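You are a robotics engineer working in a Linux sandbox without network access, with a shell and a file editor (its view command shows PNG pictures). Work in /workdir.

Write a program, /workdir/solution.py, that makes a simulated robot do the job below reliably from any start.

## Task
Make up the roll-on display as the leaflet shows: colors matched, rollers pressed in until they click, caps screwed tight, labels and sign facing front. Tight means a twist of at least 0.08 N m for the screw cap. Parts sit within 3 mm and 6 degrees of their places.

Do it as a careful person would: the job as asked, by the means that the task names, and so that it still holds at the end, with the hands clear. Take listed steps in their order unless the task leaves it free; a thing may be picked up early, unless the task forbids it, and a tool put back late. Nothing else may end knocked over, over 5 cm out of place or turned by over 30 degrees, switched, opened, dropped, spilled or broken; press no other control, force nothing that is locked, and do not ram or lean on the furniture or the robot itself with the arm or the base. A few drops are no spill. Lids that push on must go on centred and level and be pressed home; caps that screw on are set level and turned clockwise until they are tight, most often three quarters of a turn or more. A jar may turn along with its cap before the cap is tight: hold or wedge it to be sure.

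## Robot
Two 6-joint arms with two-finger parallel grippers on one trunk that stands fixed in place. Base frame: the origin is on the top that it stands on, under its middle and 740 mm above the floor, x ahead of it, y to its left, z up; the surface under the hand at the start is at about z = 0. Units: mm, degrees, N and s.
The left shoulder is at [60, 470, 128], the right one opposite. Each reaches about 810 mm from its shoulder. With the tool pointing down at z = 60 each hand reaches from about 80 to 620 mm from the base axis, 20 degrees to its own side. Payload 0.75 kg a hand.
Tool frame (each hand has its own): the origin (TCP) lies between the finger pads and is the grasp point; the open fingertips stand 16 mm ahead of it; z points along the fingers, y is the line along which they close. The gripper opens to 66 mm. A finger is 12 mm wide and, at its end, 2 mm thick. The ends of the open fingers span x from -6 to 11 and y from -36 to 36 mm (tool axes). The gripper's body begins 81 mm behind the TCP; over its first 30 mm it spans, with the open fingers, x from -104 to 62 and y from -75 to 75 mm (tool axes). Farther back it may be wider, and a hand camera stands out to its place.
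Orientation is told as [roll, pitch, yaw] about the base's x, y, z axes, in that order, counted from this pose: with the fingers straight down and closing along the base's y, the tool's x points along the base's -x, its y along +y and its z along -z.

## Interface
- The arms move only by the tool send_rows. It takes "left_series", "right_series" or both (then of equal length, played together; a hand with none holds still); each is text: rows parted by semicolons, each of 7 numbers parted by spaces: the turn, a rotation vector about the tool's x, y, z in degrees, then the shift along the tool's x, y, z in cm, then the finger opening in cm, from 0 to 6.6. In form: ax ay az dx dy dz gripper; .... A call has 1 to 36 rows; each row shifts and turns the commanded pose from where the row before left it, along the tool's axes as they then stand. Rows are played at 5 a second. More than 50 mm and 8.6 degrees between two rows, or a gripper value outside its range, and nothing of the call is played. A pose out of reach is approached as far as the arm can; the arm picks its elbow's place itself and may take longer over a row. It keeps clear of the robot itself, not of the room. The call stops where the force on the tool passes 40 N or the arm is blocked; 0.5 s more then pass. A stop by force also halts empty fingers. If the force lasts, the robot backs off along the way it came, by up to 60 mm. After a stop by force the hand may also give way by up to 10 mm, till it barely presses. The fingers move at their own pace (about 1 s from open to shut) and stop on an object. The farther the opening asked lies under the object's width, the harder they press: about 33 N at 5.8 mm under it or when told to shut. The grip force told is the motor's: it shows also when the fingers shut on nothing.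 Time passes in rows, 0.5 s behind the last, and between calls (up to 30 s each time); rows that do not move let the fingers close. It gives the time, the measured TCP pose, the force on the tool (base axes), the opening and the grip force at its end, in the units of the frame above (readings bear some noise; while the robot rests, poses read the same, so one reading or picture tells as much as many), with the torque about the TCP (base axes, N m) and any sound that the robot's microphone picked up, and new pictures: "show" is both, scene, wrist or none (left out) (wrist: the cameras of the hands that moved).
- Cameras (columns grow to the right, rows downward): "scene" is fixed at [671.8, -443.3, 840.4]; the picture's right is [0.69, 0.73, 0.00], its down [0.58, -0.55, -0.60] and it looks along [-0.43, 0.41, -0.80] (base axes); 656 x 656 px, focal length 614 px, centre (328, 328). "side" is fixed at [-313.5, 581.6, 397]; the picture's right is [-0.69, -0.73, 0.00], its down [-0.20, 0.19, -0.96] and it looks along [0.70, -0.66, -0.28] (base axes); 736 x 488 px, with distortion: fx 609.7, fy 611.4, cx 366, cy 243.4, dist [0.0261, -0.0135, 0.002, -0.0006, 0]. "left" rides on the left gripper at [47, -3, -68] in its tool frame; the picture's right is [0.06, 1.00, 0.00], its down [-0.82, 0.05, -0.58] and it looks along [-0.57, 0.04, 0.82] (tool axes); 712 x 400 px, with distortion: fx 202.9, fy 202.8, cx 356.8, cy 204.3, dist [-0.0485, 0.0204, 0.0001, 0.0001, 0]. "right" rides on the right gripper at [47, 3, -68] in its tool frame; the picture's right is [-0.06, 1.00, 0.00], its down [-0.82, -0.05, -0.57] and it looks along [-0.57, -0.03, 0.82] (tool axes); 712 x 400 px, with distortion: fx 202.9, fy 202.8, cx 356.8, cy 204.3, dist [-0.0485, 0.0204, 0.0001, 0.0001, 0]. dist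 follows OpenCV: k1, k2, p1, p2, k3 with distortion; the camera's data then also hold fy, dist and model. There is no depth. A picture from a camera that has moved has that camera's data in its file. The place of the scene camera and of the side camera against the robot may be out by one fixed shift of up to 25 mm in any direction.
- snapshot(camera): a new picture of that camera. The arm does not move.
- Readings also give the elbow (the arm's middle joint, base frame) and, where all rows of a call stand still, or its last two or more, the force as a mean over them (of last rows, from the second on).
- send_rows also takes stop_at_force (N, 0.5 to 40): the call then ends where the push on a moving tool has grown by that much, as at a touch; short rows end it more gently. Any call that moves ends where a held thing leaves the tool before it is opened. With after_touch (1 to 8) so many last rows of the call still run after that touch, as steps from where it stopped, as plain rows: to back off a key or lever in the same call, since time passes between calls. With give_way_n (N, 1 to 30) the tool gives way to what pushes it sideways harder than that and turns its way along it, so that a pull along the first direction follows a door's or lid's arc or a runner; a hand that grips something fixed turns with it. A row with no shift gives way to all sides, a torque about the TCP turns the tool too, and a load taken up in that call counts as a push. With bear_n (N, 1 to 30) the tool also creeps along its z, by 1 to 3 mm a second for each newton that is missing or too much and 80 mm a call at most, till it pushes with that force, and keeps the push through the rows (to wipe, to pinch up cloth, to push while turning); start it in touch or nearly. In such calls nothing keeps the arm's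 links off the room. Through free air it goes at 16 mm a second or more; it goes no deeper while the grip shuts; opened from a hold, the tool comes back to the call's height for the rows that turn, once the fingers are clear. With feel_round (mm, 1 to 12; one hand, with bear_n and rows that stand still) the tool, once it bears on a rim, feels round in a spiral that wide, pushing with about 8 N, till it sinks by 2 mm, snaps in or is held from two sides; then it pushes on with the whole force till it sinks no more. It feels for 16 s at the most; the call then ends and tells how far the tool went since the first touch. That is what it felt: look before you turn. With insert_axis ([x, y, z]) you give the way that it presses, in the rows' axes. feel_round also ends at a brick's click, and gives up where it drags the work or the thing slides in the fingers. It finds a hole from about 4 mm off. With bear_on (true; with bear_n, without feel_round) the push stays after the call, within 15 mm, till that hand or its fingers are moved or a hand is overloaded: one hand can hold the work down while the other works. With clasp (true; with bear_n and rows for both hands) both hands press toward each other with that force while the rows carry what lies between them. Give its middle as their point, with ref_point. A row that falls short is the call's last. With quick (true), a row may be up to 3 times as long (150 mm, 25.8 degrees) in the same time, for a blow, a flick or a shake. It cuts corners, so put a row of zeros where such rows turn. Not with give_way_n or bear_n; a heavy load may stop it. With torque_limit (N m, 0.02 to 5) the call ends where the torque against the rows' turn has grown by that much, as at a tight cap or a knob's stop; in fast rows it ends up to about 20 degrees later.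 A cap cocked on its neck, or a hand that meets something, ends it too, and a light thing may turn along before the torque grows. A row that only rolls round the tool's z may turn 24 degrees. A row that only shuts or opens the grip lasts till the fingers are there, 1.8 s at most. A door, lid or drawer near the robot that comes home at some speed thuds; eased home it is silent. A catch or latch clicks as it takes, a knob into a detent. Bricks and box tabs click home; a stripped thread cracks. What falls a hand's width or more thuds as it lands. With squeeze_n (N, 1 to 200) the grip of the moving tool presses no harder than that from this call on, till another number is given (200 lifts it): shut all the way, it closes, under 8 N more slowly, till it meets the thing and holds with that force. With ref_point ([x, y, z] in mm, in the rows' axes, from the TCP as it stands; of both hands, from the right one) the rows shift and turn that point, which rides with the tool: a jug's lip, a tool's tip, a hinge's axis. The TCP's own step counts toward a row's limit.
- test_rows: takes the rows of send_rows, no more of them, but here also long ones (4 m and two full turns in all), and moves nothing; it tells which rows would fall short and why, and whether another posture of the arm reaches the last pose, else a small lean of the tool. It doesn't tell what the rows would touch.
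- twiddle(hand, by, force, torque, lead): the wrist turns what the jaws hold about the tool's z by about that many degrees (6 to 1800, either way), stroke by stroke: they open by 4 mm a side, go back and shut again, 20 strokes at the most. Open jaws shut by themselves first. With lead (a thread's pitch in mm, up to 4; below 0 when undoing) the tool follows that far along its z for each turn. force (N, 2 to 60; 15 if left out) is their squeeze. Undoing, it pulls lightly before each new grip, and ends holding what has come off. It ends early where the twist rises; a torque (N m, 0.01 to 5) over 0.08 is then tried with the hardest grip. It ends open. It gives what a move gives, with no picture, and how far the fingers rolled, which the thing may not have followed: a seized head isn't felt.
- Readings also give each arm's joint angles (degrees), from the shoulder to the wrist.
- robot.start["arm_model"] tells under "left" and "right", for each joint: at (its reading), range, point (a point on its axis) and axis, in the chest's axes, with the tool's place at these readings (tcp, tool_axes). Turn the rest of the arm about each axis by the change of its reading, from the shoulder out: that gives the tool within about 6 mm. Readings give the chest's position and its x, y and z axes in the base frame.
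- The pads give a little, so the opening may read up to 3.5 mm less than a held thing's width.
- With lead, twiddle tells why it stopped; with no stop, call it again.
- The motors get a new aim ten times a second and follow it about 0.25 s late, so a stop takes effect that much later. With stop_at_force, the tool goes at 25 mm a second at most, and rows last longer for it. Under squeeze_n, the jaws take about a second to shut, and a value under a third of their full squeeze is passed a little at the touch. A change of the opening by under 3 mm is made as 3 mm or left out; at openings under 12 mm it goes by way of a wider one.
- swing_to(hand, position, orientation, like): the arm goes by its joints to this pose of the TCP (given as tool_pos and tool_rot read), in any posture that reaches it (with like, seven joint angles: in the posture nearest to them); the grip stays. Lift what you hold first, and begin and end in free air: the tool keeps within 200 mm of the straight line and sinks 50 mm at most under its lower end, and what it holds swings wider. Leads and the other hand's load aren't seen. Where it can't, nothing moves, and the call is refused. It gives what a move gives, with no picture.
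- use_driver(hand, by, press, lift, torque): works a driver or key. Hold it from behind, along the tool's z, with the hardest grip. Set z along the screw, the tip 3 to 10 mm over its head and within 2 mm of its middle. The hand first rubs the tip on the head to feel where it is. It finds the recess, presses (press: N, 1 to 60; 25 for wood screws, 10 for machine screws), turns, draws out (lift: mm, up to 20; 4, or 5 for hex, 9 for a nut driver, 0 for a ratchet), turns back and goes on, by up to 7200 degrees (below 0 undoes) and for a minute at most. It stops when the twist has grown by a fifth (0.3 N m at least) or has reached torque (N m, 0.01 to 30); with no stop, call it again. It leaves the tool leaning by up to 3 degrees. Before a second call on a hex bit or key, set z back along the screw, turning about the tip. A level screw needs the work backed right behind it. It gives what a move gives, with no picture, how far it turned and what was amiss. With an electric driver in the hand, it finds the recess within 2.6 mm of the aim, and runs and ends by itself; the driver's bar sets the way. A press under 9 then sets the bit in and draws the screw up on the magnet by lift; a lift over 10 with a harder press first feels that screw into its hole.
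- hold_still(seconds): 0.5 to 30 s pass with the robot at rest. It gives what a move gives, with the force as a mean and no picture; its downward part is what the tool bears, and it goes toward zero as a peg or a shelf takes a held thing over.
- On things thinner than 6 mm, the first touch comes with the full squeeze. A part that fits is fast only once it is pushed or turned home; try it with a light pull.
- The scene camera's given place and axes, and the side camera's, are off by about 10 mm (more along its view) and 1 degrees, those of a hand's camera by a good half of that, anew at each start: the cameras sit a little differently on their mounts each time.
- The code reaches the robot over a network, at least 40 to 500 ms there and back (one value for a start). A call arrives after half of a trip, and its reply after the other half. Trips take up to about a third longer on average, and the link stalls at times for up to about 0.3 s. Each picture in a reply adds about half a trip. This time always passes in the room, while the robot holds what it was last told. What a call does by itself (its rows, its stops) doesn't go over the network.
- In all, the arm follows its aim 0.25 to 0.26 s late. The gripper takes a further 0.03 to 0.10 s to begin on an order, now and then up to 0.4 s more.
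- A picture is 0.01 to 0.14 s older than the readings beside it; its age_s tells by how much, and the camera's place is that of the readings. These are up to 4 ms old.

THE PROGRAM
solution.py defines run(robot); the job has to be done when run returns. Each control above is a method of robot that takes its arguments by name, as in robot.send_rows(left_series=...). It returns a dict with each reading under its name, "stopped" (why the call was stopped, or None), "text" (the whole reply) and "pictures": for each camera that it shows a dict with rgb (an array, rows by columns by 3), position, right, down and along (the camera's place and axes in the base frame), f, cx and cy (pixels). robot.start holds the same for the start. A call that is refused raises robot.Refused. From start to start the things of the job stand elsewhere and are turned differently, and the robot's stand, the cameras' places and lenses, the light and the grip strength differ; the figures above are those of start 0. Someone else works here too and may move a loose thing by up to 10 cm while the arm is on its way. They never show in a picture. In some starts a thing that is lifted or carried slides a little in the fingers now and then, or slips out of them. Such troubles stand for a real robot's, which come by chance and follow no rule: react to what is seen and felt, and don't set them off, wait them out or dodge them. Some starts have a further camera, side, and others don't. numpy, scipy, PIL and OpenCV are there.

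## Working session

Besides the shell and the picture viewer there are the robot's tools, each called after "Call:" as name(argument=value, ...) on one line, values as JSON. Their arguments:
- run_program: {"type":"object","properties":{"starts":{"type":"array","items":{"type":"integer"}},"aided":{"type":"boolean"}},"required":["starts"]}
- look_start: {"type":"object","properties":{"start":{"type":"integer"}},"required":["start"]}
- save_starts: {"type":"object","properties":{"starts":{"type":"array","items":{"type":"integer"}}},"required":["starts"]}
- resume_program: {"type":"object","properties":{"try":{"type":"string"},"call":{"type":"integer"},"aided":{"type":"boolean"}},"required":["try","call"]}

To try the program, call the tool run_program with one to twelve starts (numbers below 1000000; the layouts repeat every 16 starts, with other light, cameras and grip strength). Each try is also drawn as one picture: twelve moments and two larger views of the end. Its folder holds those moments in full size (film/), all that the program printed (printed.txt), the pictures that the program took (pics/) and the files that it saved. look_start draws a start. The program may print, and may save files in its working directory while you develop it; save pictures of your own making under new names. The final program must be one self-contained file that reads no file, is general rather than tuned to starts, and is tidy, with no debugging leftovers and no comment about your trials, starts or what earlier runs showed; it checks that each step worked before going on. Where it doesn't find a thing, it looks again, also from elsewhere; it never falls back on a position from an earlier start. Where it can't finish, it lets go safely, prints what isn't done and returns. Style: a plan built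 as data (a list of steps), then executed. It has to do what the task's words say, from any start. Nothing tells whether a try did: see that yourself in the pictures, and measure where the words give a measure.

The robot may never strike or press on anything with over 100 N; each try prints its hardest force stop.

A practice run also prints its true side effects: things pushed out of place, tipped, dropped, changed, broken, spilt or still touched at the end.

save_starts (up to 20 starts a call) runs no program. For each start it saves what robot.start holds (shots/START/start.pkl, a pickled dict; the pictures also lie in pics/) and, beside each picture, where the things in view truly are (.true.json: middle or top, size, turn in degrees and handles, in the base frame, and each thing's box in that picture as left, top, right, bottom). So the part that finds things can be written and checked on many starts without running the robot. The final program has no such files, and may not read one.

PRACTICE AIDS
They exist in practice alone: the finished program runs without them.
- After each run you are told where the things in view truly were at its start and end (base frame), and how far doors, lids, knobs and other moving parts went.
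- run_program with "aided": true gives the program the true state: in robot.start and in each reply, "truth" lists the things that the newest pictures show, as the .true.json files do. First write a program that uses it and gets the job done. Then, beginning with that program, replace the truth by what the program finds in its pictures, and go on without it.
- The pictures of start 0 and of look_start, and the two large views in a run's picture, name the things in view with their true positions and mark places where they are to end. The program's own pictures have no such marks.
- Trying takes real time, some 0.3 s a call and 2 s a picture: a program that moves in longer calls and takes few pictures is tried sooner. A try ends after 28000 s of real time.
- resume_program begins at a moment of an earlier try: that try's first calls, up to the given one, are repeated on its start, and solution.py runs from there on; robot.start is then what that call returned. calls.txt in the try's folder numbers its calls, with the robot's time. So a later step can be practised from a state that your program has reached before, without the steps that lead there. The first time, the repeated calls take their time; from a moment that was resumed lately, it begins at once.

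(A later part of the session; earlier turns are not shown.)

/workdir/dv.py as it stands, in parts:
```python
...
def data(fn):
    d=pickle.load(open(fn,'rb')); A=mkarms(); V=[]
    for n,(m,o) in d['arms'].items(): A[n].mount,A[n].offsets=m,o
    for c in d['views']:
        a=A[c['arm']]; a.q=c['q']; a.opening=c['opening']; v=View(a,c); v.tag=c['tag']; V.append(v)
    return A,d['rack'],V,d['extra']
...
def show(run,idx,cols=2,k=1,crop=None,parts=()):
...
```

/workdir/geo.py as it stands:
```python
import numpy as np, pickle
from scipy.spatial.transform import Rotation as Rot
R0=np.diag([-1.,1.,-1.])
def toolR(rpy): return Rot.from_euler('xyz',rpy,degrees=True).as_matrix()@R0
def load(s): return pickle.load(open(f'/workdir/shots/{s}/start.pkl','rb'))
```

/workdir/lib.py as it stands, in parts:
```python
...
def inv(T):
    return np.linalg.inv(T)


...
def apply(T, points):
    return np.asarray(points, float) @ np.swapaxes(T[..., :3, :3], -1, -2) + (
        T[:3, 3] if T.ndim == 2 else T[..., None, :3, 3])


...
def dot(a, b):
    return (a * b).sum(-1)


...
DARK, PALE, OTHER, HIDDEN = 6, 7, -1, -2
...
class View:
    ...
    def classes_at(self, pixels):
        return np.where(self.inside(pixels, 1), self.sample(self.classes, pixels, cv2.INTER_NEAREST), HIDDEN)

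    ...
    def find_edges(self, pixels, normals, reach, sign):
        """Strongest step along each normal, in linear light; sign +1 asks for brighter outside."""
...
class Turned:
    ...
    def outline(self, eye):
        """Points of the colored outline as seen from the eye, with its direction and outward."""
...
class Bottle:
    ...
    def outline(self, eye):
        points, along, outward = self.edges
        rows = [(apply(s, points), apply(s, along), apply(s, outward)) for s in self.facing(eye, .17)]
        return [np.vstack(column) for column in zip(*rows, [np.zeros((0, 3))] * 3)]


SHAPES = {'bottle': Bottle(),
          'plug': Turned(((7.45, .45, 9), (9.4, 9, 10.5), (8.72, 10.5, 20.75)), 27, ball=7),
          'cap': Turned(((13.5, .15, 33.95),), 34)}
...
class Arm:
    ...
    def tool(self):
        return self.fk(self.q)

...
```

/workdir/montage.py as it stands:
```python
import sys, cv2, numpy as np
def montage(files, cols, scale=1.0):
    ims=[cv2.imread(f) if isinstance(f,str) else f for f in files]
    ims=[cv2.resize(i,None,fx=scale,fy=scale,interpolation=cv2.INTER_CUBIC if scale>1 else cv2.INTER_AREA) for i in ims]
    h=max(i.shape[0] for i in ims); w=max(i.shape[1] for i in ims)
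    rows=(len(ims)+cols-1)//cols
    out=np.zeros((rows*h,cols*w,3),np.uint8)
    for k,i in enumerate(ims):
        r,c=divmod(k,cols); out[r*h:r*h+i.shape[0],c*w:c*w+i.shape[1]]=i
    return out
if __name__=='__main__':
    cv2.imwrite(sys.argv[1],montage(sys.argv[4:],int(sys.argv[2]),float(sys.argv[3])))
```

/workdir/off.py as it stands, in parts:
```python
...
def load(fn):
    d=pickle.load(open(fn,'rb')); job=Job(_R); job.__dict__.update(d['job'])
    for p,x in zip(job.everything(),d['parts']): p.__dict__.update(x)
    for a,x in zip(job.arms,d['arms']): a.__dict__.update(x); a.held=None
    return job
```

```bash
cd /workdir && cat src/70_handling.py src/80_job.py exp/head.py exp/e4.py exp/res.py exp/g.py dv.py o.sh off.py
```

```text
# ---------------------------------------------------------------------------- grasps and transfers

PAD_X, FINGERTIP = 3.4, 16.6
SPINS = spin(Z, np.arange(24) * 15 * DEG)
WIDTHS = {'bottle': 30.0, 'plug': 18.0, 'cap': 27.0, 'sign': 6.0}
HOVER = 42.0


def grips(tilts, *places):
    """Tool poses in a part's frame, closing along its y, with their tilts and costs.

    A place gives the pads' contact (x, z) on the part, its depth behind the fingertips, and a cost.
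    """
    rows = [(shift(x, 0, z) @ tool_pose((0, 0, 0), 0, tilt * DEG) @ shift(-PAD_X, 0, depth - FINGERTIP), tilt, cost)
            for x, z, depth, cost in places for tilt in tilts]
    return [np.array(column) for column in zip(*rows)]


GRIPS = {'bottle': grips(range(0, 121, 15), (0, 38, 7, 0), (0, 51, 6, .8)),
         'plug': grips(range(-110, 121, 10), (0, 17, 6.5, 0), (0, 17, 4, 1.5)),
         'cap': grips(range(-110, 121, 10), (0, 22, 9, 0), (0, 22, 5, 1.5)),
         'sign': grips(range(0, 61, 10), (0, 122, 6, 0), (-15, 122, 6, .3), (-30, 122, 6, 1))}


class Leg:
    """One carry: the arm, the tool's pose in the part's frame, and the part's poses at both ends."""

    def __init__(self, cost, arm, grip, source, target):
        self.cost, self.arm, self.grip, self.source, self.target = cost, arm, grip, source, target


class Handling(Workplace):
    """Examines, picks up, carries and sets down any part."""

    def hold_costs(self, arm, part, poses, things, hover=HOVER):
        """Cost of holding a part at poses, for each grip and spin; infinite where it can't be done."""
        tools = poses[..., None, None, :, :] @ SPINS @ GRIPS[part.kind][0][:, None]
        every = {'bottle': 6, 'sign': 12}.get(part.kind, 1)
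        good = ((np.arange(24) % every == (6 if part.kind == 'sign' else 0)) & (tools[..., 2, 2] < .2)
                & (np.abs(tools[..., 2, 1]) < .3))
        costs, tools = np.full(good.shape, np.inf), tools[good]
        q = arm.ik(tools)
        q = np.stack([q] + [arm.ik(shift(z=h) @ tools, q) for h in (hover / 3, hover)], 1)
        reached = ~np.isnan(q).any((1, 2))
        good[good], q, tools = reached, q[reached], tools[reached]
        gaps = arm_clearance(arm, q, WIDTHS[part.kind] + 9, things[1:]).min(1)
        above_table = clearance(carried(tools, hand_balls(WIDTHS[part.kind] + 9)), things[:1])
        costs[good] = (posture_cost(q).max(1) + 2 * np.abs(q[:, 0] - q[:, 2]).max(1) ** 2 + 3 * np.abs(tools[:, 2, 1])
                       + .8 * angle_between(tools[:, :3, 2], -Z) ** 2
                       + sum(2 * (np.einsum('nij,ij->n', tools[:, :3, :3], T[:3, :3]) > 2.85) for T in part.failed_at)
                       + np.where((gaps < .8) | (above_table < 0), np.inf, 5 / (np.maximum(gaps, 0) + 1)))
        return costs

    @staticmethod
    def best_leg(arm, part, source, source_costs, target, target_costs):
        """The cheapest grip for both ends; a round part may be spun on the way."""
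        poses, _, costs = GRIPS[part.kind]
        if part.kind in ('bottle', 'sign'):
            total = source_costs + target_costs + costs[:, None]
            g, s = np.unravel_index(total.argmin(), total.shape)
            return Leg(total[g, s], arm, SPINS[s] @ poses[g], source, target)
        total = source_costs.min(1) + target_costs.min(1) + costs
        g = total.argmin()
        return Leg(total[g], arm, poses[g],
                   source @ SPINS[source_costs[g].argmin()], target @ SPINS[target_costs[g].argmin()])

    def free_spots(self, part, things):
        """Free places on the table, those in easy reach of both arms first."""
        spots = level_grid(np.arange(100, 420, 20.0), np.arange(-400, 401, 20.0), 0).reshape(-1, 3)
        room = clearance(np.c_[spots + Z * 12, np.zeros(len(spots))][:, None], things[1:])
        costs = 40 / np.maximum(room, 1) + np.abs(spots[:, 1]) / 90 + norm(spots - part.middle) / 600
        chosen = []
        for spot in spots[np.argsort(costs)][np.sort(costs) < 9]:
            if clearance(np.r_[spot + Z * 12, 0][None], things[1:]) > 32 and all(norm(spot - c) > 45 for c in chosen):
                chosen.append(spot)
        return chosen

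    def plan_transfer(self, part, goal, liking):
        """The first leg of the best way to the goal, and whether it is the only one.

        liking holds an extra cost at the goal for each grip. Without a goal, any free spot will do.
        """
        things = self.obstacles(without=[part])
        lift = HOVER + 25 * (part.pose[2, 3] > 4 and not is_lying(part.pose))
        first = {arm: self.hold_costs(arm, part, part.pose, things, lift) for arm in self.arms}
        best, direct = (np.inf, None), False
        if goal is not None:
            last = {arm: self.hold_costs(arm, part, goal, things) + np.reshape(liking, (-1, 1)) for arm in self.arms}
            leg = min((self.best_leg(arm, part, part.pose, first[arm], goal, last[arm]) for arm in self.arms),
                      key=lambda leg: leg.cost)
            best, direct = (leg.cost, leg), True
        for count, spot in enumerate(self.free_spots(part, things)[:14]):
            if best[0] < 6 + .7 * count:
                break
            ways = {'bottle': [(h, False) for h in range(0, 360, 30)], 'sign': [],
                    'plug': [(h, True) for h in range(0, 360, 30)],
                    'cap': [(0, False)] + [(h, True) for h in range(0, 360, 30)]}[part.kind]
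            for heading, lying in ways:
                rest = resting(part.kind, *spot[:2], heading * DEG, lying)
                there = {arm: self.hold_costs(arm, part, rest, things) for arm in self.arms}
                leg = min((self.best_leg(arm, part, part.pose, first[arm], rest, there[arm]) for arm in self.arms),
                          key=lambda leg: leg.cost)
                onward = 0 if goal is None else min(
                    self.best_leg(arm, part, rest, there[arm], goal, last[arm]).cost for arm in self.arms)
                cost = 3 + leg.cost + onward + (lying and part.kind == 'cap')
                if cost < best[0]:
                    best, direct = (cost, leg), False
        if not np.isfinite(best[0]):
            raise Trouble(f'no way to carry the {part.name} was found')
        leg = best[1]
        note('plan', part.name, leg.arm.name, 'direct' if direct else 'relay', round(best[0], 2), 'tilts', [round(np.degrees(np.arctan2(-(T @ leg.grip)[2, 0], -(T @ leg.grip)[2, 2]))) for T in (leg.source, leg.target)], 'q', leg.arm.ik(leg.source @ leg.grip) / DEG, leg.arm.ik(leg.target @ leg.grip) / DEG, leg.target[:3, 3]) #D
        return leg, direct

    # ------------------------------------------------------------------------ examining

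    def locate(self, part):
        """Find a part's exact pose in a close picture."""
        for _ in range(4):
            if part.pose is None:
                part.missed = True
            if any(other.missed for other in self.parts.values()):
                self.find_missed()
            if part.pose is None:
                raise Trouble(f'the {part.name} is not to be found')
            slant = 35 * DEG if part.kind == 'bottle' else 0
            view = self.look_at(part.middle, lambda d: 2 * np.abs(angle_between(d, Z) - slant), [part])
            found = search_part([view], part.kind, part.color, self.ground,
                                lambda place: norm((place - part.middle)[:2]) < 40 and self.may_lie(part, place), CLOSE_UP)
            note('locate', part.name, [(round(s, 2), middle_of(part.kind, T).round(1), is_lying(T)) for s, T in found[:2]]) #D
            part.missed = not found or found[0][0] < .5
            if not part.missed:
                same = norm(middle_of(part.kind, found[0][1]) - part.middle) < 10
                part.pose, part.views = found[0][1], [view] + part.views[:6] * int(same)
                return
        raise Trouble(f'the {part.name} is not where it seemed to be')

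    def examine(self, part):
        """Locate a part, and look at it from other sides until its front and its top are known."""
        self.locate(part)
        kind, color, eyes = part.kind, part.color, []
        for _ in range(6):
            aligned = [(view, fit_part([view], kind, color, part.pose, CLOSE_UP)[0]) for view in part.views]
            if kind == 'bottle':
                if is_lying(part.pose) and neck_evidence(aligned) < 0:
                    part.pose = turned_over(kind, part.pose)
                    continue
                shares = logo_shares(aligned, color)
                note('logo', shares) #D
                unseen = np.isnan(shares)
                if np.nan_to_num(shares).max() > .35 or unseen.sum() == 1:
                    part.pose = part.pose @ Bottle.sides[np.where(unseen, .35, shares).argmax()]
                    return
                if is_lying(part.pose):
                    return
                wanted = -(part.pose @ Bottle.sides)[unseen | ~unseen.any(), :3, 0]
            elif is_lying(part.pose):
                evidence = end_evidence(aligned, kind, color)
                note('end', round(evidence, 2)) #D
                if abs(evidence) > 1:
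                    if evidence < 0:
                        part.pose = fit_part(part.views[:1], kind, color, turned_over(kind, part.pose), CLOSE_UP)[0]
                    return
                wanted = np.array([part.pose[:3, 2], -part.pose[:3, 2]])
            else:
                return
            view = self.look_at(part.middle, lambda d: -5 * np.clip(d @ wanted.T, 0, .65).sum(1)
                                + sum(4 * (angle_between(d, eye) < 25 * DEG) for eye in eyes), [part])
            eyes.append(view.eye - part.middle)
            part.views.append(view)
        raise Trouble(f'it is not clear which way the {part.name} faces')

    # ------------------------------------------------------------------------ picking and placing

    def refit(self, views, part, T, spread, frame=None, least=.35):
        """A part's pose fitted near T, or None where the views don't show it there."""
        if part.kind == 'sign':
            return fit_sign(views, T, spread, T @ shift(z=100) if frame is None else frame)
        T, count = fit_part(views, part.kind, part.color, T, spread, frame)
        score = agreement(views, part.kind, part.color, T)
        note('  refit', part.name, count, round(score, 2)) #D
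        return T if count >= 12 and score > least else None

    def widest_opening(self, arm, part, T):
        q = arm.ik(pose(place=np.outer((0, HOVER / 3, HOVER), Z)) @ T, arm.q)
        things = self.obstacles(arm, [part])[1:]
        openings = WIDTHS[part.kind] + np.array([20, 16, 12, 9, 6])
        gaps = np.array([min(arm_clearance(arm, q, opening, things).min(), 6) for opening in openings])
        return openings[np.minimum(gaps, (openings - WIDTHS[part.kind]) / 2).argmax()]

    def pick(self, part, leg):
        """Take a part as planned, with a last look at it on the way down, and lift it."""
        arm, source = leg.arm, leg.source
        self.make_room(arm)
        part.failed_at.append(source @ leg.grip)
        self.travel(arm, arm.ik(shift(z=HOVER) @ source @ leg.grip, arm.ik(source @ leg.grip)))
        arm.fingers(self.widest_opening(arm, part, source @ leg.grip))
        for height in (HOVER, 18):
            arm.settle(shift(z=height) @ source @ leg.grip, 1.5, 2.5)
            seen = self.refit([self.look(arm)], part, source, CLOSE_UP)
            if seen is None or norm(seen[:3, 3] - source[:3, 3]) > 12:
                part.missed = True
                raise Trouble(f'the {part.name} has left its place')
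            if any(other.missed and norm(other.middle - part.middle) < 260 for other in self.lying_about()):
                raise Trouble('something nearby has been moved')
            note('  hover', log6(seen @ inv(source))[:3] / DEG, seen[:3, 3] - source[:3, 3]) #D
            part.pose = source = seen
        goal = source @ leg.grip
        contact = np.array([PAD_X, 0, FINGERTIP - 6])
        arm.settle(shift(z=12) @ goal, 1.0, 2.5, contact)
        arm.move(goal, 10)
        arm.settle(goal, 1.5, 1.2, contact, 3)
        note('  at', log6(inv(goal) @ arm.tool)[:3] / DEG, apply(arm.tool, contact) - apply(goal, contact), arm.tool[2, 3]) #D
        arm.fingers(0)
        note('  shut', arm.opening, arm.reply[arm.name + '_finger_force']) #D
        pads = pose(place=contact)
        off = log6(inv(pads) @ inv(arm.tool) @ goal @ pads) * [0, 1, 0, 1, 0, 1]
        arm.held, arm.grasp, arm.source = part, pads @ exp6(off) @ inv(pads) @ inv(leg.grip), source
        part.seated, part.views = False, []
        if not -4.5 < arm.opening - WIDTHS[part.kind] < 2.5:
            self.let_go(arm, source)
            raise Trouble(f'the grip on the {part.name} is not right')
        part.failed_at.pop()
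        arm.move(shift(z=HOVER + 10 * (part.kind == 'sign')) @ goal, 12)
        if abs(arm.opening - WIDTHS[part.kind] + 1) > 4:
            raise Trouble(f'the {part.name} slid in the fingers')

    def check_grasp(self, arm, views):
        """Measure how the part lies in the fingers now; it may have slid or turned."""
        part, T = arm.held, arm.tool @ arm.grasp
        pads = arm.tool @ shift(PAD_X, 0, FINGERTIP - 6)
        if arm.opening < WIDTHS[part.kind] / 3:
            raise Trouble(f'the {part.name} slipped out of the fingers')
        seen = self.refit(views, part, T, IN_HAND, pads, .6)
        if seen is None and part.kind in SHAPES:
            reach = SHAPES[part.kind].height / 2
            moves = [pads @ exp6(np.array([0, turn * DEG, 0, x * reach, 0, z * reach])) @ inv(pads) @ T
                     for turn in range(-60, 61, 15) for x in np.linspace(-.8, .8, 9) for z in np.linspace(-.4, 1.1, 11)]
            best = max(moves, key=lambda option: agreement(views, part.kind, part.color, option))
            seen = self.refit(views, part, best, IN_HAND * [2, 2, 2, 1, 1, 1], pads, .4)
        if seen is None:
            raise Trouble(f'the {part.name} is not seen in the fingers')
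        change = log6(inv(pads) @ seen @ inv(T) @ pads) #D
        note('  in hand', change[:3] / DEG, change[3:], arm.opening) #D
        arm.grasp = inv(arm.tool) @ seen
        if abs(arm.opening - WIDTHS[part.kind] + 1) > 4:
            raise Trouble(f'the {part.name} slid in the fingers')

    def carry(self, arm, target, height):
        """Bring the held part over its target."""
        self.travel(arm, self.reach(arm, shift(z=height) @ target @ inv(arm.grasp)))

    @staticmethod
    def reach(arm, T):
        q = arm.ik(T)
        if np.isnan(q).any():
            raise Trouble(f'the {arm.name} arm cannot reach the place')
        return q

    @staticmethod
    def steer(arm, target, across=.7, along=1.5):
        """Bring the held part to a pose, minding its foot."""
        arm.settle(target @ inv(arm.grasp), across, along, arm.grasp[:3, 3])

    def let_go(self, arm, T=None):
        """Open the fingers a little and lift the hand off."""
        part, tool = arm.held, arm.tool
        part.pose, arm.held = tool @ arm.grasp if T is None else T, None
        arm.fingers(max(self.widest_opening(arm, part, tool), arm.opening + 6))
        arm.move(shift(z=HOVER) @ tool, 12)

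    @staticmethod
    def touch_down(arm, target, above, below):
        """Lower the held part in small steps till it rests on something; gives its height over the target."""
        start = arm.force[2]
        for height in np.arange(above, -below - .1, -2.5):
            arm.move(shift(z=height) @ target @ inv(arm.grasp), 6)
            reached = (arm.tool @ arm.grasp)[2, 3] - target[2, 3]
            note('  touch', height, (arm.tool @ arm.grasp)[:3, 3] - target[:3, 3], arm.force) #D
            if reached - height > 3 or arm.force[2] - start > 9:
                arm.follow([arm.q])
                break
        return reached

    def set_down(self, arm, target):
        """Lower the held part on to a level place and let go."""
        self.steer(arm, shift(z=9) @ target, 2.5, 2.5)
        self.touch_down(arm, target, 3, 7)
        self.let_go(arm, target)

    def put_aside(self, arm):
        """Set down whatever an arm holds, in the grip as it is, on a free spot."""
        part = arm.held
        try:
            self.check_grasp(arm, [self.look(arm)])
        except Trouble:
            self.note_losses()
        if arm.held:
            part.pose, things, options = arm.tool @ arm.grasp, self.obstacles(arm), []
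            rests = [arm.source] + [resting(part.kind, *spot[:2], heading * DEG, lying)
                                    for spot in (self.free_spots(part, things) if part.kind in SHAPES else ())
                                    for heading in range(0, 360, 30) for lying in (False, True)]
            for number, rest in enumerate(rests):
                targets = rest @ SPINS[::{'bottle': 6, 'sign': 24}.get(part.kind, 1)]
                tools = targets @ inv(arm.grasp)
                q = np.stack([arm.ik(shift(z=height) @ tools) for height in (1.5, HOVER)], 1)
                for k in np.flatnonzero(~np.isnan(q).any((1, 2)) & (tools[:, 2, 2] < -.5) & (np.abs(tools[:, 2, 1]) < .3)):
                    if arm_clearance(arm, q[k], arm.opening + 9, things).min() > 0:
                        unsteady = is_lying(rest) != (part.kind == 'plug')
                        options.append((posture_cost(q[k, 0]) + norm(rest[:3, 3] - part.middle) / 100 + 6 * unsteady, targets[k]))
            if not options:
                raise Trouble(f'there is no place to put the {part.name} down')
            target = min(options, key=lambda option: option[0])[1]
            self.carry(arm, target, HOVER + 20 * (target[2, 3] > 4 and not is_lying(target)))
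            self.set_down(arm, target)

    def note_losses(self):
        for arm in self.arms:
            part = arm.held
            if part and arm.opening < WIDTHS[part.kind] / 3:
                part.pose, part.missed, arm.held = arm.tool @ arm.grasp, True, None

    def recover(self):
        """After a trouble: both hands empty and well above the table."""
        for arm in self.arms:
            arm.read(self.robot.hold_still(seconds=.5))
        self.note_losses()
        for arm in self.arms:
            low = (arm.tool @ arm.grasp if arm.held else arm.tool)[2, 3]
            wanted = 45 + (self.ground(arm.tool[:3, 3]) if arm.held and self.calibrated else 60)
            if not arm.held and arm.opening > 3 and arm.grip < arm.opening - 1:
                arm.fingers(arm.opening + 8)
            if low < wanted:
                arm.move(shift(z=wanted - low) @ arm.tool, 10)
            if arm.held:
                self.put_aside(arm)

    def fetch(self, part, goal, liking=0.0):
        """Take a part so that it can be set at the goal, by way of a free spot if need be."""
        for _ in range(4):
            self.examine(part)
            leg, direct = self.plan_transfer(part, goal, liking)
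            self.pick(part, leg)
            if direct:
                return leg
            self.carry(leg.arm, leg.target, HOVER)
            self.check_grasp(leg.arm, [self.look(leg.arm)])
            self.set_down(leg.arm, leg.target)
        raise Trouble(f'the {part.name} could not be brought near its place')


# ---------------------------------------------------------------------------- the job

class Job(Handling):
    """The steps of the job. Each one checks its result, and may be tried again after a Trouble."""

    def pocket(self, color, rack=None):
        return (self.rack if rack is None else rack) @ shift(0, POCKET_Y[color], POCKET_FLOOR)

    def rack_in(self, view):
        """The rack's pose as this view shows it."""
        frame = pose(place=view.on_plane(view.project(view.tool[:3, 3] + 40 * view.tool[:3, 2]), RACK_TOP))
        seen, count = fit_pose([view], lambda view, T, reach: measure_rack(view, inv(T) @ view.camera, reach + 1),
                               self.rack, frame, np.array([.1 * DEG, .1 * DEG, .3 * DEG, 2, 2, .7]), (4, 2, 1))
        note('  rack', count, apply(seen @ inv(self.rack), frame[:3, 3]) - frame[:3, 3]) #D
        return seen if count > 18 else self.rack

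    def sink(self, arm, target, rim, lead_in):
        """Lower the held part into an opening whose rim is so high over the target; tells if it went in."""
        for offset in np.array([0 * X, X, -X, Y, -Y, X + Y, -X - Y, X - Y, Y - X]) * lead_in:
            aim = pose(place=offset) @ target
            self.steer(arm, shift(z=rim + 4) @ aim)
            for depth in (1, 5):
                arm.move(shift(z=rim - depth) @ aim @ inv(arm.grasp), 6)
                note('  sink', depth, (arm.tool @ arm.grasp)[:3, 3] - target[:3, 3], arm.reply[arm.name + '_force']) #D
            if (arm.tool @ arm.grasp)[2, 3] < target[2, 3] + rim - 2.5:
                return True
            arm.move(shift(z=rim + 6) @ aim @ inv(arm.grasp), 6)
        return False

    def stand_bottle(self, color):
        bottle, rim = self.parts['bottle', color], RACK_TOP - POCKET_FLOOR
        arm = self.fetch(bottle, self.pocket(color)).arm
        self.carry(arm, self.pocket(color), rim + 25)
        if abs(arm.opening - WIDTHS['bottle'] + 1) < 4:
            self.steer(arm, shift(z=rim + 16) @ self.pocket(color), 3, 4)
        view = self.look(arm)
        self.check_grasp(arm, [view])
        target = self.pocket(color, self.rack_in(view))
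        if not self.sink(arm, target, rim, 2.0):
            raise Trouble(f'the {bottle.name} does not go into its pocket')
        arm.move(shift(z=5) @ target @ inv(arm.grasp), 8)
        arm.move(target @ inv(arm.grasp), 6)
        note('  home', (arm.tool @ arm.grasp)[:3, 3] - target[:3, 3], arm.reply[arm.name + '_force']) #D
        self.let_go(arm, target)
        bottle.seated = True


def attempt(job, action, *arguments, tries=6):
    for _ in range(tries):
        try:
            return action(job, *arguments)
        except Trouble as trouble:
            note('TROUBLE', trouble) #D
            for _ in range(3):
                try:
                    job.recover()
                    break
                except Trouble as again:
                    note('TROUBLE in recovery', again) #D
    raise Trouble('too many tries')
import sys, pickle, time, copy, traceback, os
np.set_printoptions(precision=1,suppress=True,linewidth=200)
OUT=open('out.txt','w'); LOG=open('log.txt','w'); T0=time.time()
def P(*a): print(*a,file=OUT,flush=True)
note=P
class Count:
    def __init__(s,robot,n=0): s.r=robot; s.start=robot.start; s.Refused=robot.Refused; s.n=n
    def __getattr__(s,name):
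        def call(**k):
            s.n+=1; r=getattr(s.r,name)(**k)
            extra={x:r[x] for x in r if 'sound' in x or 'hear' in x}
            if extra or r['stopped']: P('   !',s.n,name,extra,r['stopped'])
            h=k.get('hand') or ('left' if 'left_series' in k else 'right')
            print(s.n,name,h,r['time'],'rows',k.get(h+'_series','').count(';')+1,r[h+'_tool_pos'],r[h+'_tool_rot'],'F',r[h+'_force'],'o',r[h+'_opening'],r[h+'_finger_force'],file=LOG,flush=True)
            return r
        return call
def vdict(v): return dict(arm=v.arm.name,q=v.q,opening=v.opening,rgb=v.rgb,f=v.focal[0],fy=v.focal[1],cx=v.centre[0]+.5,cy=v.centre[1]+.5,dist=v.distortion,tag=getattr(v,'tag',None),held=getattr(v,'held',None))
VIEWS=[]; _look=Arm.look
def look2(a):
    v=_look(a); v.tag=a.robot.n; v.held=a.held and (a.held.kind,a.held.color,a.grasp); VIEWS.append(vdict(v)); P('   pic',len(VIEWS)-1,'call',a.robot.n); return v
Arm.look=look2
def dump(job):
    pickle.dump(dict(rack=job.rack,arms={a.name:(a.mount,a.offsets) for a in job.arms},views=VIEWS,extra={k:p.pose for k,p in job.parts.items()}),open('data.pkl','wb'))
def save_state(job,tag):
    d=dict(n=job.robot.n,job={k:v for k,v in job.__dict__.items() if k not in('robot','arms','parts','sign')},
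      arms=[{k:v for k,v in a.__dict__.items() if k not in('robot','reply','held')}|dict(held=a.held and a.held.name) for a in job.arms],
      parts=[{k:v for k,v in p.__dict__.items() if k!='views'} for p in job.everything()])
    pickle.dump(d,open(f'state_{job.robot.n}.pkl','wb')); P('=====',tag,'call',job.robot.n,'wall',round(time.time()-T0))
def load_state(robot,fn):
    d=pickle.load(open(fn,'rb')); job=Job(Count(robot,d['n'])); job.__dict__.update(d['job'])
    for p,x in zip(job.everything(),d['parts']): p.__dict__.update(x)
    for a,x in zip(job.arms,d['arms']):
        a.__dict__.update(x); a.held=next((p for p in job.everything() if p.name==x['held']),None); a.read(robot.start)
    return job
def run(robot):
    job=Job(Count(robot))
    try:
        job.set_up(); save_state(job,'setup')
        for c in range(6):
            job.stand_bottle(c); save_state(job,f'bottle{c}')
    except Exception: P(traceback.format_exc())
    dump(job)
def run(robot):
    job=load_state(robot,STATE)
    try: go(job)
    except Exception: P(traceback.format_exc())
    dump(job)
STATE='/workdir/runs/017_start0/state_152.pkl'
def go(job):
    for c in range(3,6):
        attempt(job,Job.stand_bottle,c,tries=2); save_state(job,f'bottle{c}')
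import json,glob,pickle,os
from lib import *
from montage import montage
import geo
np.set_printoptions(precision=2,suppress=True,linewidth=200)
class _R: start=geo.load(0)
def mkarms(): return {n:Arm(_R,n) for n in('left','right')}
def pics(run,cal=None):
    A=mkarms(); out=[]
    for f in sorted(glob.glob(f'/workdir/runs/{run}/pics/*.json'),key=lambda f:int(os.path.basename(f).split('_')[0])):
        n=f.split('_')[-1][:-5]
        if n not in A: continue
        c=json.load(open(f)); c['rgb']=cv2.imread(f[:-5]+'.png')[...,::-1]; a=A[n]
        u,_,v=np.linalg.svd(np.stack([c['right'],c['down'],c['along']],1))
        a.q=joint_angles(a.shoulder,pose(u@v,c['position'])@inv(a.nominal_mount))
        if cal: p=np.array(cal[n],float); a.mount=a.nominal_mount@exp6(np.r_[p[:3]*DEG,p[3:6]]); a.offsets=p[6:]*DEG
        v=View(a,c); v.tag=os.path.basename(f)[:-5]; out.append(v)
    return A,out
def data(fn):
    d=pickle.load(open(fn,'rb')); A=mkarms(); V=[]
    for n,(m,o) in d['arms'].items(): A[n].mount,A[n].offsets=m,o
    for c in d['views']:
        a=A[c['arm']]; a.q=c['q']; a.opening=c['opening']; v=View(a,c); v.tag=c['tag']; V.append(v)
    return A,d['rack'],V,d['extra']
def ortho(v,z,x0,x1,y0,y1,k,F=np.eye(4),grid=50):
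    xs=np.arange(x1,x0,-1/k); ys=np.arange(y1,y0,-1/k)
    P=apply(F,np.stack([*np.meshgrid(xs,ys,indexing='ij'),np.full((len(xs),len(ys)),z)],-1))
    im=np.ascontiguousarray(cv2.remap(v.rgb,v.project(P).astype(np.float32),None,cv2.INTER_CUBIC)[...,::-1])
    if grid:
        for x in np.arange(np.ceil(x0/grid)*grid,x1,grid):
            r=int(round((x1-x)*k)); im[min(r,len(im)-1),::4]=(255,255,0); cv2.putText(im,f'{x:g}',(0,r),0,.35,(0,255,255))
        for y in np.arange(np.ceil(y0/grid)*grid,y1,grid):
            c=int(round((y1-y)*k)); im[::4,min(c,im.shape[1]-1)]=(255,255,0); cv2.putText(im,f'{y:g}',(c,10),0,.35,(0,255,255))
    return im
def save(ims,cols,scale=1,fn='m1'): cv2.imwrite(f'/workdir/v/{fn}.png',montage(ims,cols,scale))
CAL0=dict(left=[-.36,0,.14,.36,-.98,-.07,-.19,-.01,.3,1.09,-.73,.92],right=[-.2,-.13,-.1,1.92,-1.16,3.45,-.15,-.1,.2,.9,-1.17,1.75])
DATA=['011_start9']+[f'012_start{s}' for s in (1,3,4,5,12,13,14)]
def truth(s):
    T={}
    for f in glob.glob(f'/workdir/shots/{s%16}/pics/*.true.json')+glob.glob(f'/workdir/shots/{s%16+16}/pics/*.true.json'):
        for t in json.load(open(f))['things']: T[(t['name'],round(t['centre'][0]/8),round(t['centre'][1]/8))]=t
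    out=[]
    for t in T.values():
        if not any(o['name']==t['name'] and norm(np.subtract(o['centre'],t['centre']))<10 for o in out): out.append(t)
    return out
def draw(v,kind,T,im,col=(0,255,0),k=1):
    pts=SHAPES[kind].outline(apply(inv(T),v.eye))[0] if kind in SHAPES else box_outline(SIGN_BOX,apply(inv(T),v.eye))[0]
    for p in v.project(apply(T,pts)): cv2.circle(im,tuple(np.int32((p+.5)*k-.5)),0 if k<2 else 1,col,-1)
def show(run,idx,cols=2,k=1,crop=None,parts=()):
    A,rack,V,extra=data(f'runs/{run}/data.pkl'); d=pickle.load(open(f'runs/{run}/data.pkl','rb'))['views']; ims=[]
    for i in idx:
        v=V[i]; im=cv2.resize(v.rgb[...,::-1],None,fx=k,fy=k,interpolation=cv2.INTER_CUBIC); h=d[i].get('held')
        if h: draw(v,h[0],v.tool@h[2],im,k=k)
        for p in parts: draw(v,p[0],extra[p],im,(255,255,0),k)
        if crop: im=im[int(crop[2]*k):int(crop[3]*k),int(crop[0]*k):int(crop[1]*k)].copy()
        cv2.putText(im,f'{i} c{v.tag} o{v.opening}',(3,14),0,.5,(0,255,255)); ims.append(im)
    save(ims,cols); return A,rack,V,extra
#!/bin/bash
# o.sh run [grep -v pattern]
d=$(ls -d /workdir/runs/$1* | tail -1)
grep -v "${2:- pic \|refit\|hover\| at \|shut}" $d/out.txt | sed 's/np.float64//g; s/array//g; s/np\.//g; s/  */ /g' | cut -c1-${3:-170}
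from dv import *
import lib,time
from dv import _R
np.set_printoptions(precision=1)
def load(fn):
    d=pickle.load(open(fn,'rb')); job=Job(_R); job.__dict__.update(d['job'])
    for p,x in zip(job.everything(),d['parts']): p.__dict__.update(x)
    for a,x in zip(job.arms,d['arms']): a.__dict__.update(x); a.held=None
    return job
```

```bash
cd /workdir && ./o.sh 018 'NOTHING' | tail -70; cat build.py; ls runs/018_start0
```

```text
locate juniper bottle [((0.89), ([499.4, 331.6, 38.2]), False_), ((0.76), ([495.4, 333.1, 15.6]), True_)]
logo [nan nan nan 0.]
 pic 10 call 207
logo [nan nan 0. 0.]
 pic 11 call 209
logo [ 0. nan 0. 0.]
plan juniper bottle left relay 4.52 tilts [0, 0] q [-17.7 26.1 87.8 -1.1 66.2 96.7] [-79.7 29.3 82.5 -1. 68.5 -80.8] [140. 0. 0.]
 pic 12 call 212
 refit juniper bottle 28 0.91
 hover [-0.2 0.1 -0.1] [-0.4 -1.2 -2. ]
 pic 13 call 214
 refit juniper bottle 25 0.93
 hover [-0. 0.1 0.7] [-0. -0.4 -0.8]
 at [-0. -0. 0.1] [ 0.2 -0.1 0.4] 45.43706512198359
 shut 29.1 32.7
 pic 14 call 221
 refit juniper bottle 17 0.94
 in hand [0. 0.2 0. ] [0.2 0.1 0.1] 29.1
 touch 3.0 [ 0.7 -1.1 2.7] [ 0.2 -1.5 0.9]
 touch 0.5 [ 0. -0.3 -0.7] [ 0.8 -2.9 3.5]
 touch -2.0 [ 0. -0.4 -0.7] [1. 0.6 5.3]
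 touch -4.5 [-0. -0.5 -0.8] [-0.4 1.4 15.4]
 pic 15 call 232
locate juniper bottle [((0.84), ([139.5, 0.8, 37.3]), False_), ((0.55), ([133.5, -4.2, 15. ]), True_)]
logo [nan 0. 0. nan]
 pic 16 call 235
logo [0. 0. 0. 0.9]
plan juniper bottle right direct 0.91 tilts [0, 0] q [80.2 29.6 82.4 -0.9 68.9 79. ] [ 45.9 18.8 98.5 -0.9 63.8 -46.1] [ 352.4 -173.5 8. ]
 pic 17 call 240
 refit juniper bottle 0 0.69
TROUBLE the juniper bottle has left its place
 pic 18 call 246
 pic 19 call 249
find juniper bottle 0.82 (([139.2, -0.4, 37.9]), False_)
 pic 20 call 252
locate juniper bottle [((0.77), ([139.3, -1. , 38.8]), False_), ((0.51), ([132.8, 6.6, 14.3]), True_)]
logo [nan 0. 0.9 nan]
plan juniper bottle right direct 2.41 tilts [30, 30] q [ 69.1 35.5 74.4 26.9 84.3 -120.2] [ 54. 33. 77.2 -18.2 95.5 144.4] [ 352.4 -173.5 8. ]
 pic 21 call 257
 refit juniper bottle 17 0.94
 hover [0. 0. 0.7] [-0.9 0.3 -1.4]
 pic 22 call 260
 refit juniper bottle 14 0.95
 hover [-0. -0. -0.8] [-0.1 0.4 0. ]
 at [ 0.1 -0.1 0.2] [-0.2 -0.2 -0.8] 60.541436041171195
 shut 29.1 33.2
 pic 23 call 268
missed? lavender cap False
 refit juniper bottle 0 0.94
 refit juniper bottle 10 0.94
TROUBLE the juniper bottle is not seen in the fingers
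 pic 24 call 272
missed? lavender cap False
 refit juniper bottle 0 0.94
 refit juniper bottle 0 0.91
 touch 3.0 [ 1.4 -1.4 2.6] [-0.8 -1.1 -0.6]
 touch 0.5 [0.7 0.9 1.2] [ 0. -1.2 0.6]
 touch -2.0 [ 0.4 -0.2 -0.9] [-1.6 0.1 6.4]
 touch -4.5 [ 1.1 1.4 -0.6] [-0.2 -2.2 10.8]
Traceback (most recent call last):
 File "solution.py", line 1861, in run
 try: go(job)
 ~~^^^^^
 File "solution.py", line 1869, in go
 attempt(job,Job.stand_bottle,c,tries=2); save_state(job,f'bottle{c}')
 ~~~~~~~^^^^^^^^^^^^^^^^^^^^^^^^^^^^^^^^
 File "solution.py", line 1820, in attempt
 raise Trouble('too many tries')
<run_path>.Trouble: too many tries

import sys,glob
src=''.join(open(f).read() for f in sorted(glob.glob('/workdir/src/*.py')))
open('/workdir/lib.py','w').write(src+'\n\ndef note(*a): print(*a)\n')
if len(sys.argv)==1: src=''.join(l for l in src.splitlines(True) if not l.rstrip().endswith('#D'))
for f in sys.argv[1:]: src+='\n\n'+open(f).read()
open('/workdir/solution.py','w').write(src.rstrip()+'\n')
calls.txt
data.pkl
film
film.png
log.txt
out.txt
pics
printed.txt
solution.py
state_175.pkl
state_203.pkl
```

View /workdir/start0/pics/000_scene.png

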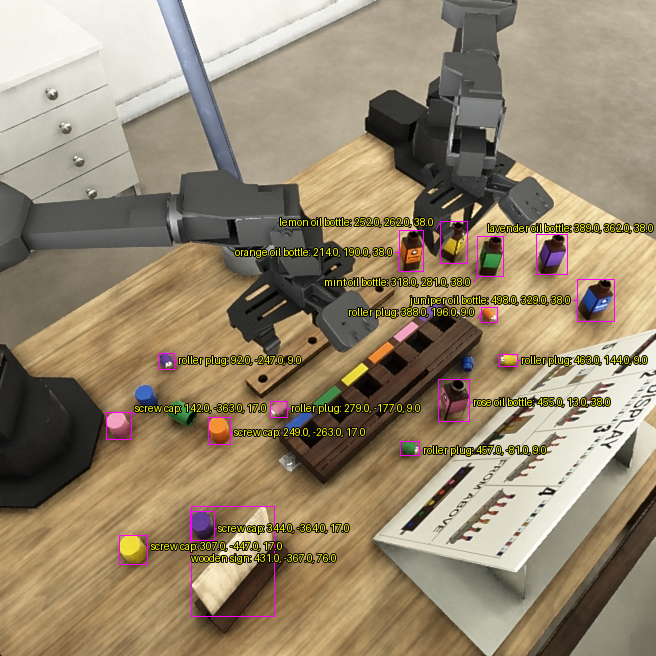

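```bash
cd /workdir && cat > t7.py <<'E'
from dv import *
A,rack,V,extra=show('018_start0',[17,21,23,14],2,2.5,(250,100,470,330))
for i in (17,21,23):
    v=V[i]; print(i,v.arm.name)
E
python3 t7.py
```

```text
Traceback (most recent call last):
  File "/workdir/t7.py", line 2, in <module>
    A,rack,V,extra=show('018_start0',[17,21,23,14],2,2.5,(250,100,470,330))
                   ~~~~^^^^^^^^^^^^^^^^^^^^^^^^^^^^^^^^^^^^^^^^^^^^^^^^^^^^
  File "/workdir/dv.py", line 56, in show
    cv2.putText(im,f'{i} c{v.tag} o{v.opening}',(3,14),0,.5,(0,255,255)); ims.append(im)
    ~~~~~~~~~~~^^^^^^^^^^^^^^^^^^^^^^^^^^^^^^^^^^^^^^^^^^^^^^^^^^^^^^^^^
cv2.error: OpenCV(4.12.0) :-1: error: (-5:Bad argument) in function 'putText'
> Overload resolution failed:
>  - Layout of the output array img is incompatible with cv::Mat
>  - Expected Ptr<cv::UMat> for argument 'img'
```

View /workdir/v/m1.png

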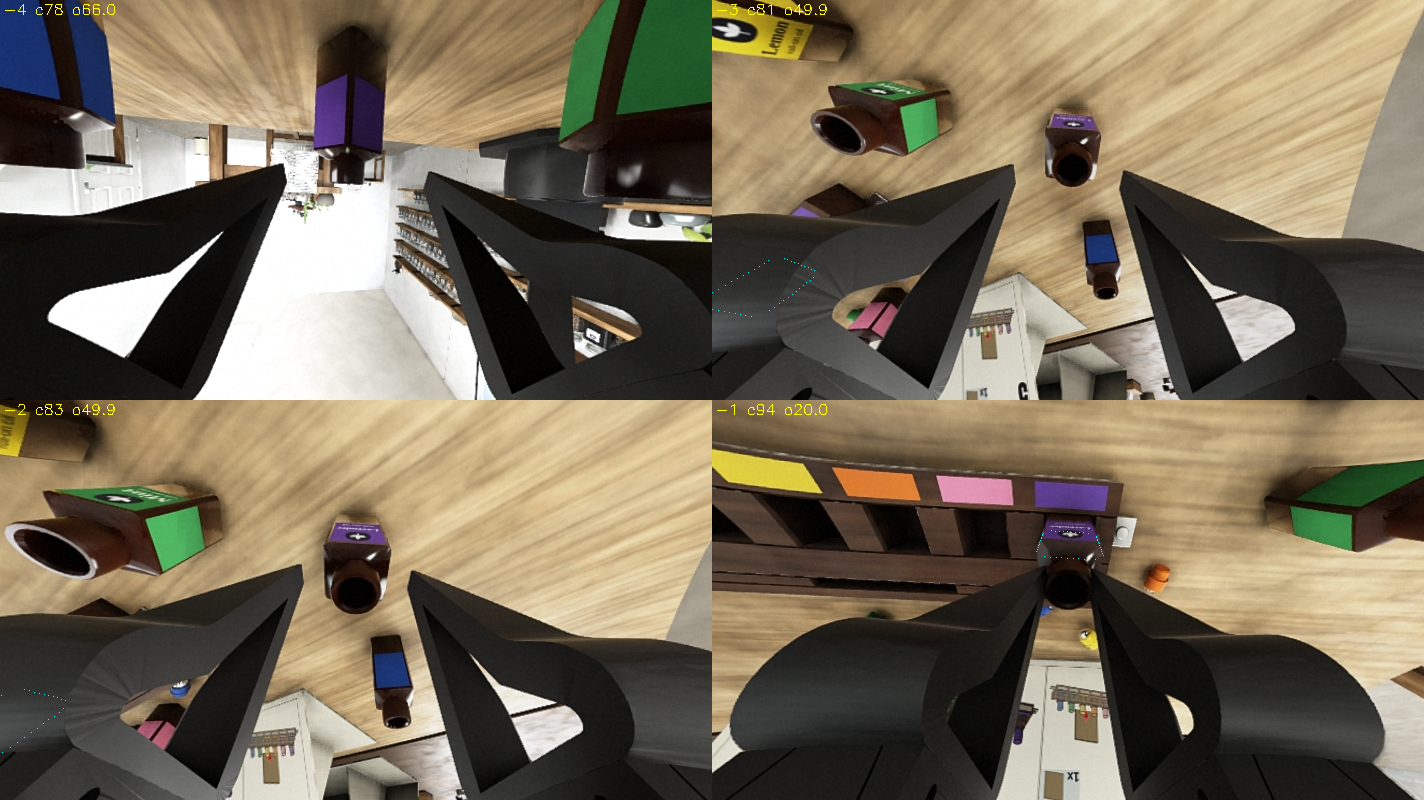

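```bash
cd /workdir && sed -i 's/im=cv2.resize(v.rgb\[...,::-1\],None,fx=k,fy=k,interpolation=cv2.INTER_CUBIC); h=/im=np.ascontiguousarray(cv2.resize(np.ascontiguousarray(v.rgb[...,::-1]),None,fx=k,fy=k,interpolation=cv2.INTER_CUBIC)); h=/; s/int(crop\[1\]\*k)\].copy()/int(crop[1]*k)].copy()/' dv.py && cat > t7.py <<'E'
from dv import *
A,rack,V,extra=show('018_start0',[17,21,23,14],2,2.5,(250,470,80,250))
for i in (17,21,23):
    v=V[i]; print(i,v.arm.name)
E
python3 t7.py
```

```text
17 right
21 right
23 right
```

View /workdir/v/m1.png

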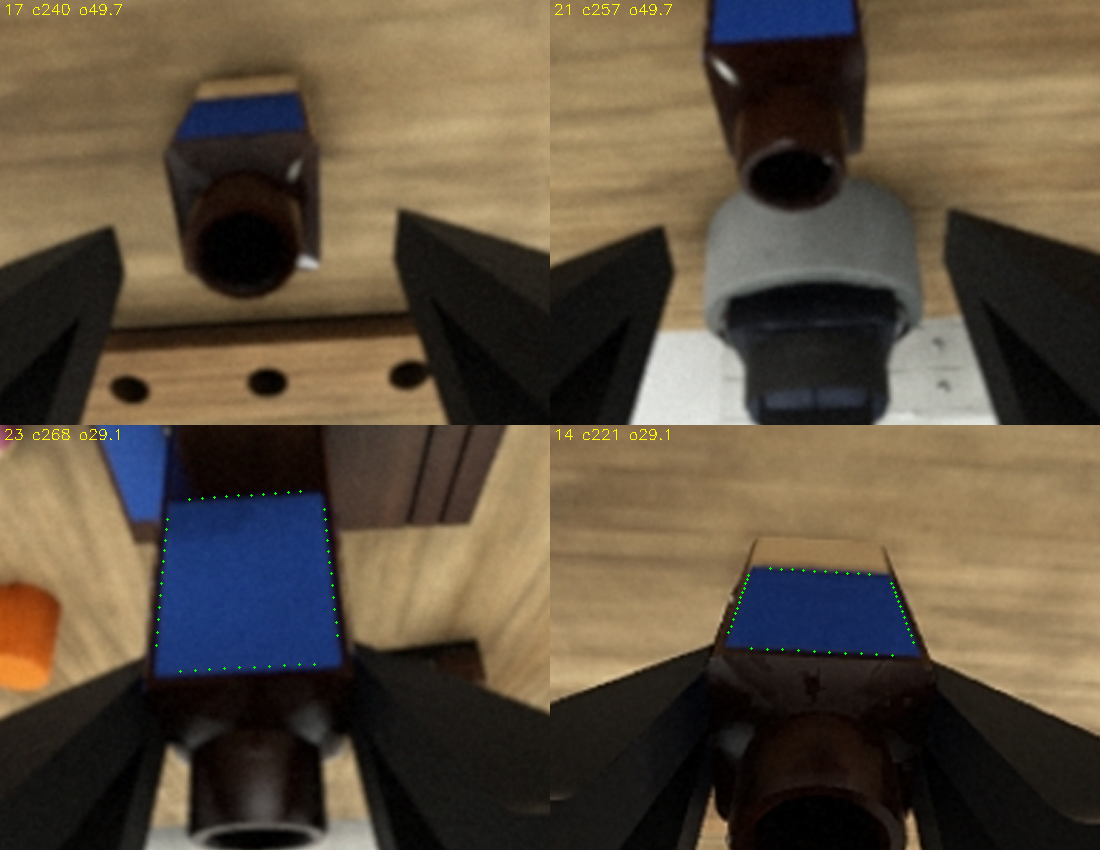

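```bash
cd /workdir && cat > t7.py <<'E'
from dv import *
import lib
A,rack,V,extra=data('runs/018_start0/data.pkl'); d=pickle.load(open('runs/018_start0/data.pkl','rb'))['views']
for i in (23,14,24):
    view=V[i]; T=view.tool@d[i]['held'][2]; kind='bottle'; color=5
    for R in (1.5,2.5,3):
        points, along, outward = SHAPES[kind].outline(apply(inv(T), view.eye))
        camera = inv(T) @ view.camera
        pixels, normals, width = view.normals(points, along, outward, camera)
        span = int(np.clip(2 * np.median(width), 2, 30)) + 3
        steps = np.arange(-span, span + 1.0)
        own = view.classes_at(pixels[:, None] + normals[:, None] * steps[:, None]) == color
        sums = np.cumsum(np.pad(own, ((0, 0), (1, 0))), 1)
        drop = 2 * sums[:, 3:-3] - sums[:, :-6] - sums[:, 6:]
        offsets = steps[3:-2] - .5
        best = (drop - .9 * np.abs(offsets) / span).argmax(1)
        found, strength = view.find_edges(pixels + normals * offsets[best][:, None], normals, R, 0)
        print(i,R,len(points),(drop[np.arange(len(best)), best] >= 2).sum(),(strength>2).sum(),(view.classes_at(found + 2 * normals) != HIDDEN).sum(),(view.classes_at(found - 2 * normals) == color).sum(), np.median(offsets[best]), np.median(dot(found-pixels,normals)))
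E
python3 t7.py
```

```text
23 1.5 44 42 14 41 42 0.5 -0.3753134384747444
23 2.5 44 42 29 41 34 0.5 -0.23137578368163783
23 3 44 42 30 41 30 0.5 0.04489391855889753
14 1.5 44 41 15 42 41 0.5 0.17788754776090174
14 2.5 44 41 27 42 26 0.5 1.4572242461131297
14 3 44 41 31 42 21 0.5 1.6460398584589044
24 1.5 44 42 7 41 42 0.5 -0.46160017326425107
24 2.5 44 42 16 41 34 0.5 -0.32954072952237434
24 3 44 42 22 41 29 0.5 0.2782303243873678
```

```bash
cd /workdir && cat c3.py; ls; ls runs
```

```text
from dv import *
import time,sys
res={}
for run in DATA:
    A,rack,V,_=data(f'runs/{run}/data.pkl'); s=int(run.split('start')[1]); tr=truth(s); t0=time.time(); out=[]; res[run]={}
    def floor_at(p):
        x,y,_=apply(inv(rack),p)
        if not(0<p[0]<620 and abs(p[1])<560): return None
        if not(RACK_FRONT<x<RACK_BACK and abs(y)<RACK_HALF): return 0
        return 8 if abs(x)<16 and abs(POCKET_Y-y).min()<16 else 30
    for v in V:
        for c,y in enumerate(POCKET_Y): v.hide(apply(rack,[(PATCH_X+a,y+b,30) for a in(-10,10) for b in(-25,25)]),c)
    L=find_leaflet(V,rack); H=find_holder(V,lambda p:(np.abs(apply(inv(rack),p)[...,:2]-[10,0])>[55,185]).any(-1)&(p[...,0]>200)&(p[...,0]<600))
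    t=[t for t in tr if 'sign' in t['name']][0]
    print(run,'leaf',(inv(rack)@L)[:2,3],'holder',None if H is None else (H[:3,3]-t['centre']+[0,0,76],round(yaw_of(H)/DEG-90-t['yaw'],1)),round(time.time()-t0,1))
    if len(sys.argv)>1: continue
    for c in range(6):
        F=[search_part(V,kind,c,floor_at,(0,8,30))+[(0.2,None)] for kind in SHAPES]
        def ok(ch): 
            m=[middle_of(k,T) for k,(s,T) in zip(SHAPES,ch) if T is not None]
            return all(norm((a-b)[:2])>20 for a,b in itertools.combinations(m,2))
        ch=max((ch for ch in itertools.product(*F) if ok(ch)),key=lambda ch:sum(x[0] for x in ch))
        for kind,(sc,T) in zip(SHAPES,ch):
            if T is None: out.append(f'{kind}{c} NONE'); continue
            m=middle_of(kind,T); res[run][kind,c]=T
            t=min((t for t in tr if kind in t['name'] and(kind!='bottle' or COLORS[c] in t['name'])),key=lambda t:norm(m-t['centre'])); e=m-t['centre']; ex=''
            if kind=='bottle':
                sh=logo_shares(V,c,T); k=int(round(((t['yaw']+90-yaw_of(T)/DEG)%360)/90))%4
                ex=' '+','.join('-' if np.isnan(x) else f'{x*9:.0f}' for x in np.roll(sh,-k))
            elif is_lying(T): ex=f' e{end_evidence(V,kind,c,T):.1f}'
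            if norm(e)<12 and is_lying(T)!=(t['tilt']>45): ex+=' WAY'
            out.append(f"{kind[0]}{c}{'L' if is_lying(T) else ''} {sc:.2f}"+('' if norm(e)<12 else f' ??{m.round()}')+ex)
    print('  ',round(time.time()-t0,1),'|'.join(out))
if len(sys.argv)==1: pickle.dump(res,open('c3.pkl','wb'))
__pycache__
boxcal.py
build.py
c1.py
c2.py
c3.pkl
c3.py
c4.py
cal0.pkl
cal1.pkl
dev.py
dv.py
exp
geo.py
k1.py
k2.py
k3.py
k4.py
k5.pkl
k5.py
k6.py
k7.py
kin0.py
lib.py
montage.py
o.sh
off.py
pics
rackba.pkl
rackba.py
rect.py
runs
shots
solution.py
src
start0
t1.py
t2.py
t3.py
t4.py
t5.py
t6.py
t7.py
v
vis0.py
002_start9
004_start0
005_start0
006_start0
006_start10
006_start6
007_start0
007_start6
008_start0
009_start0
010_start0
011_start9
012_start1
012_start12
012_start13
012_start14
012_start3
012_start4
012_start5
012_start7
013_start0
014_start0
015_start0
016_start0
017_start0
018_start0
```

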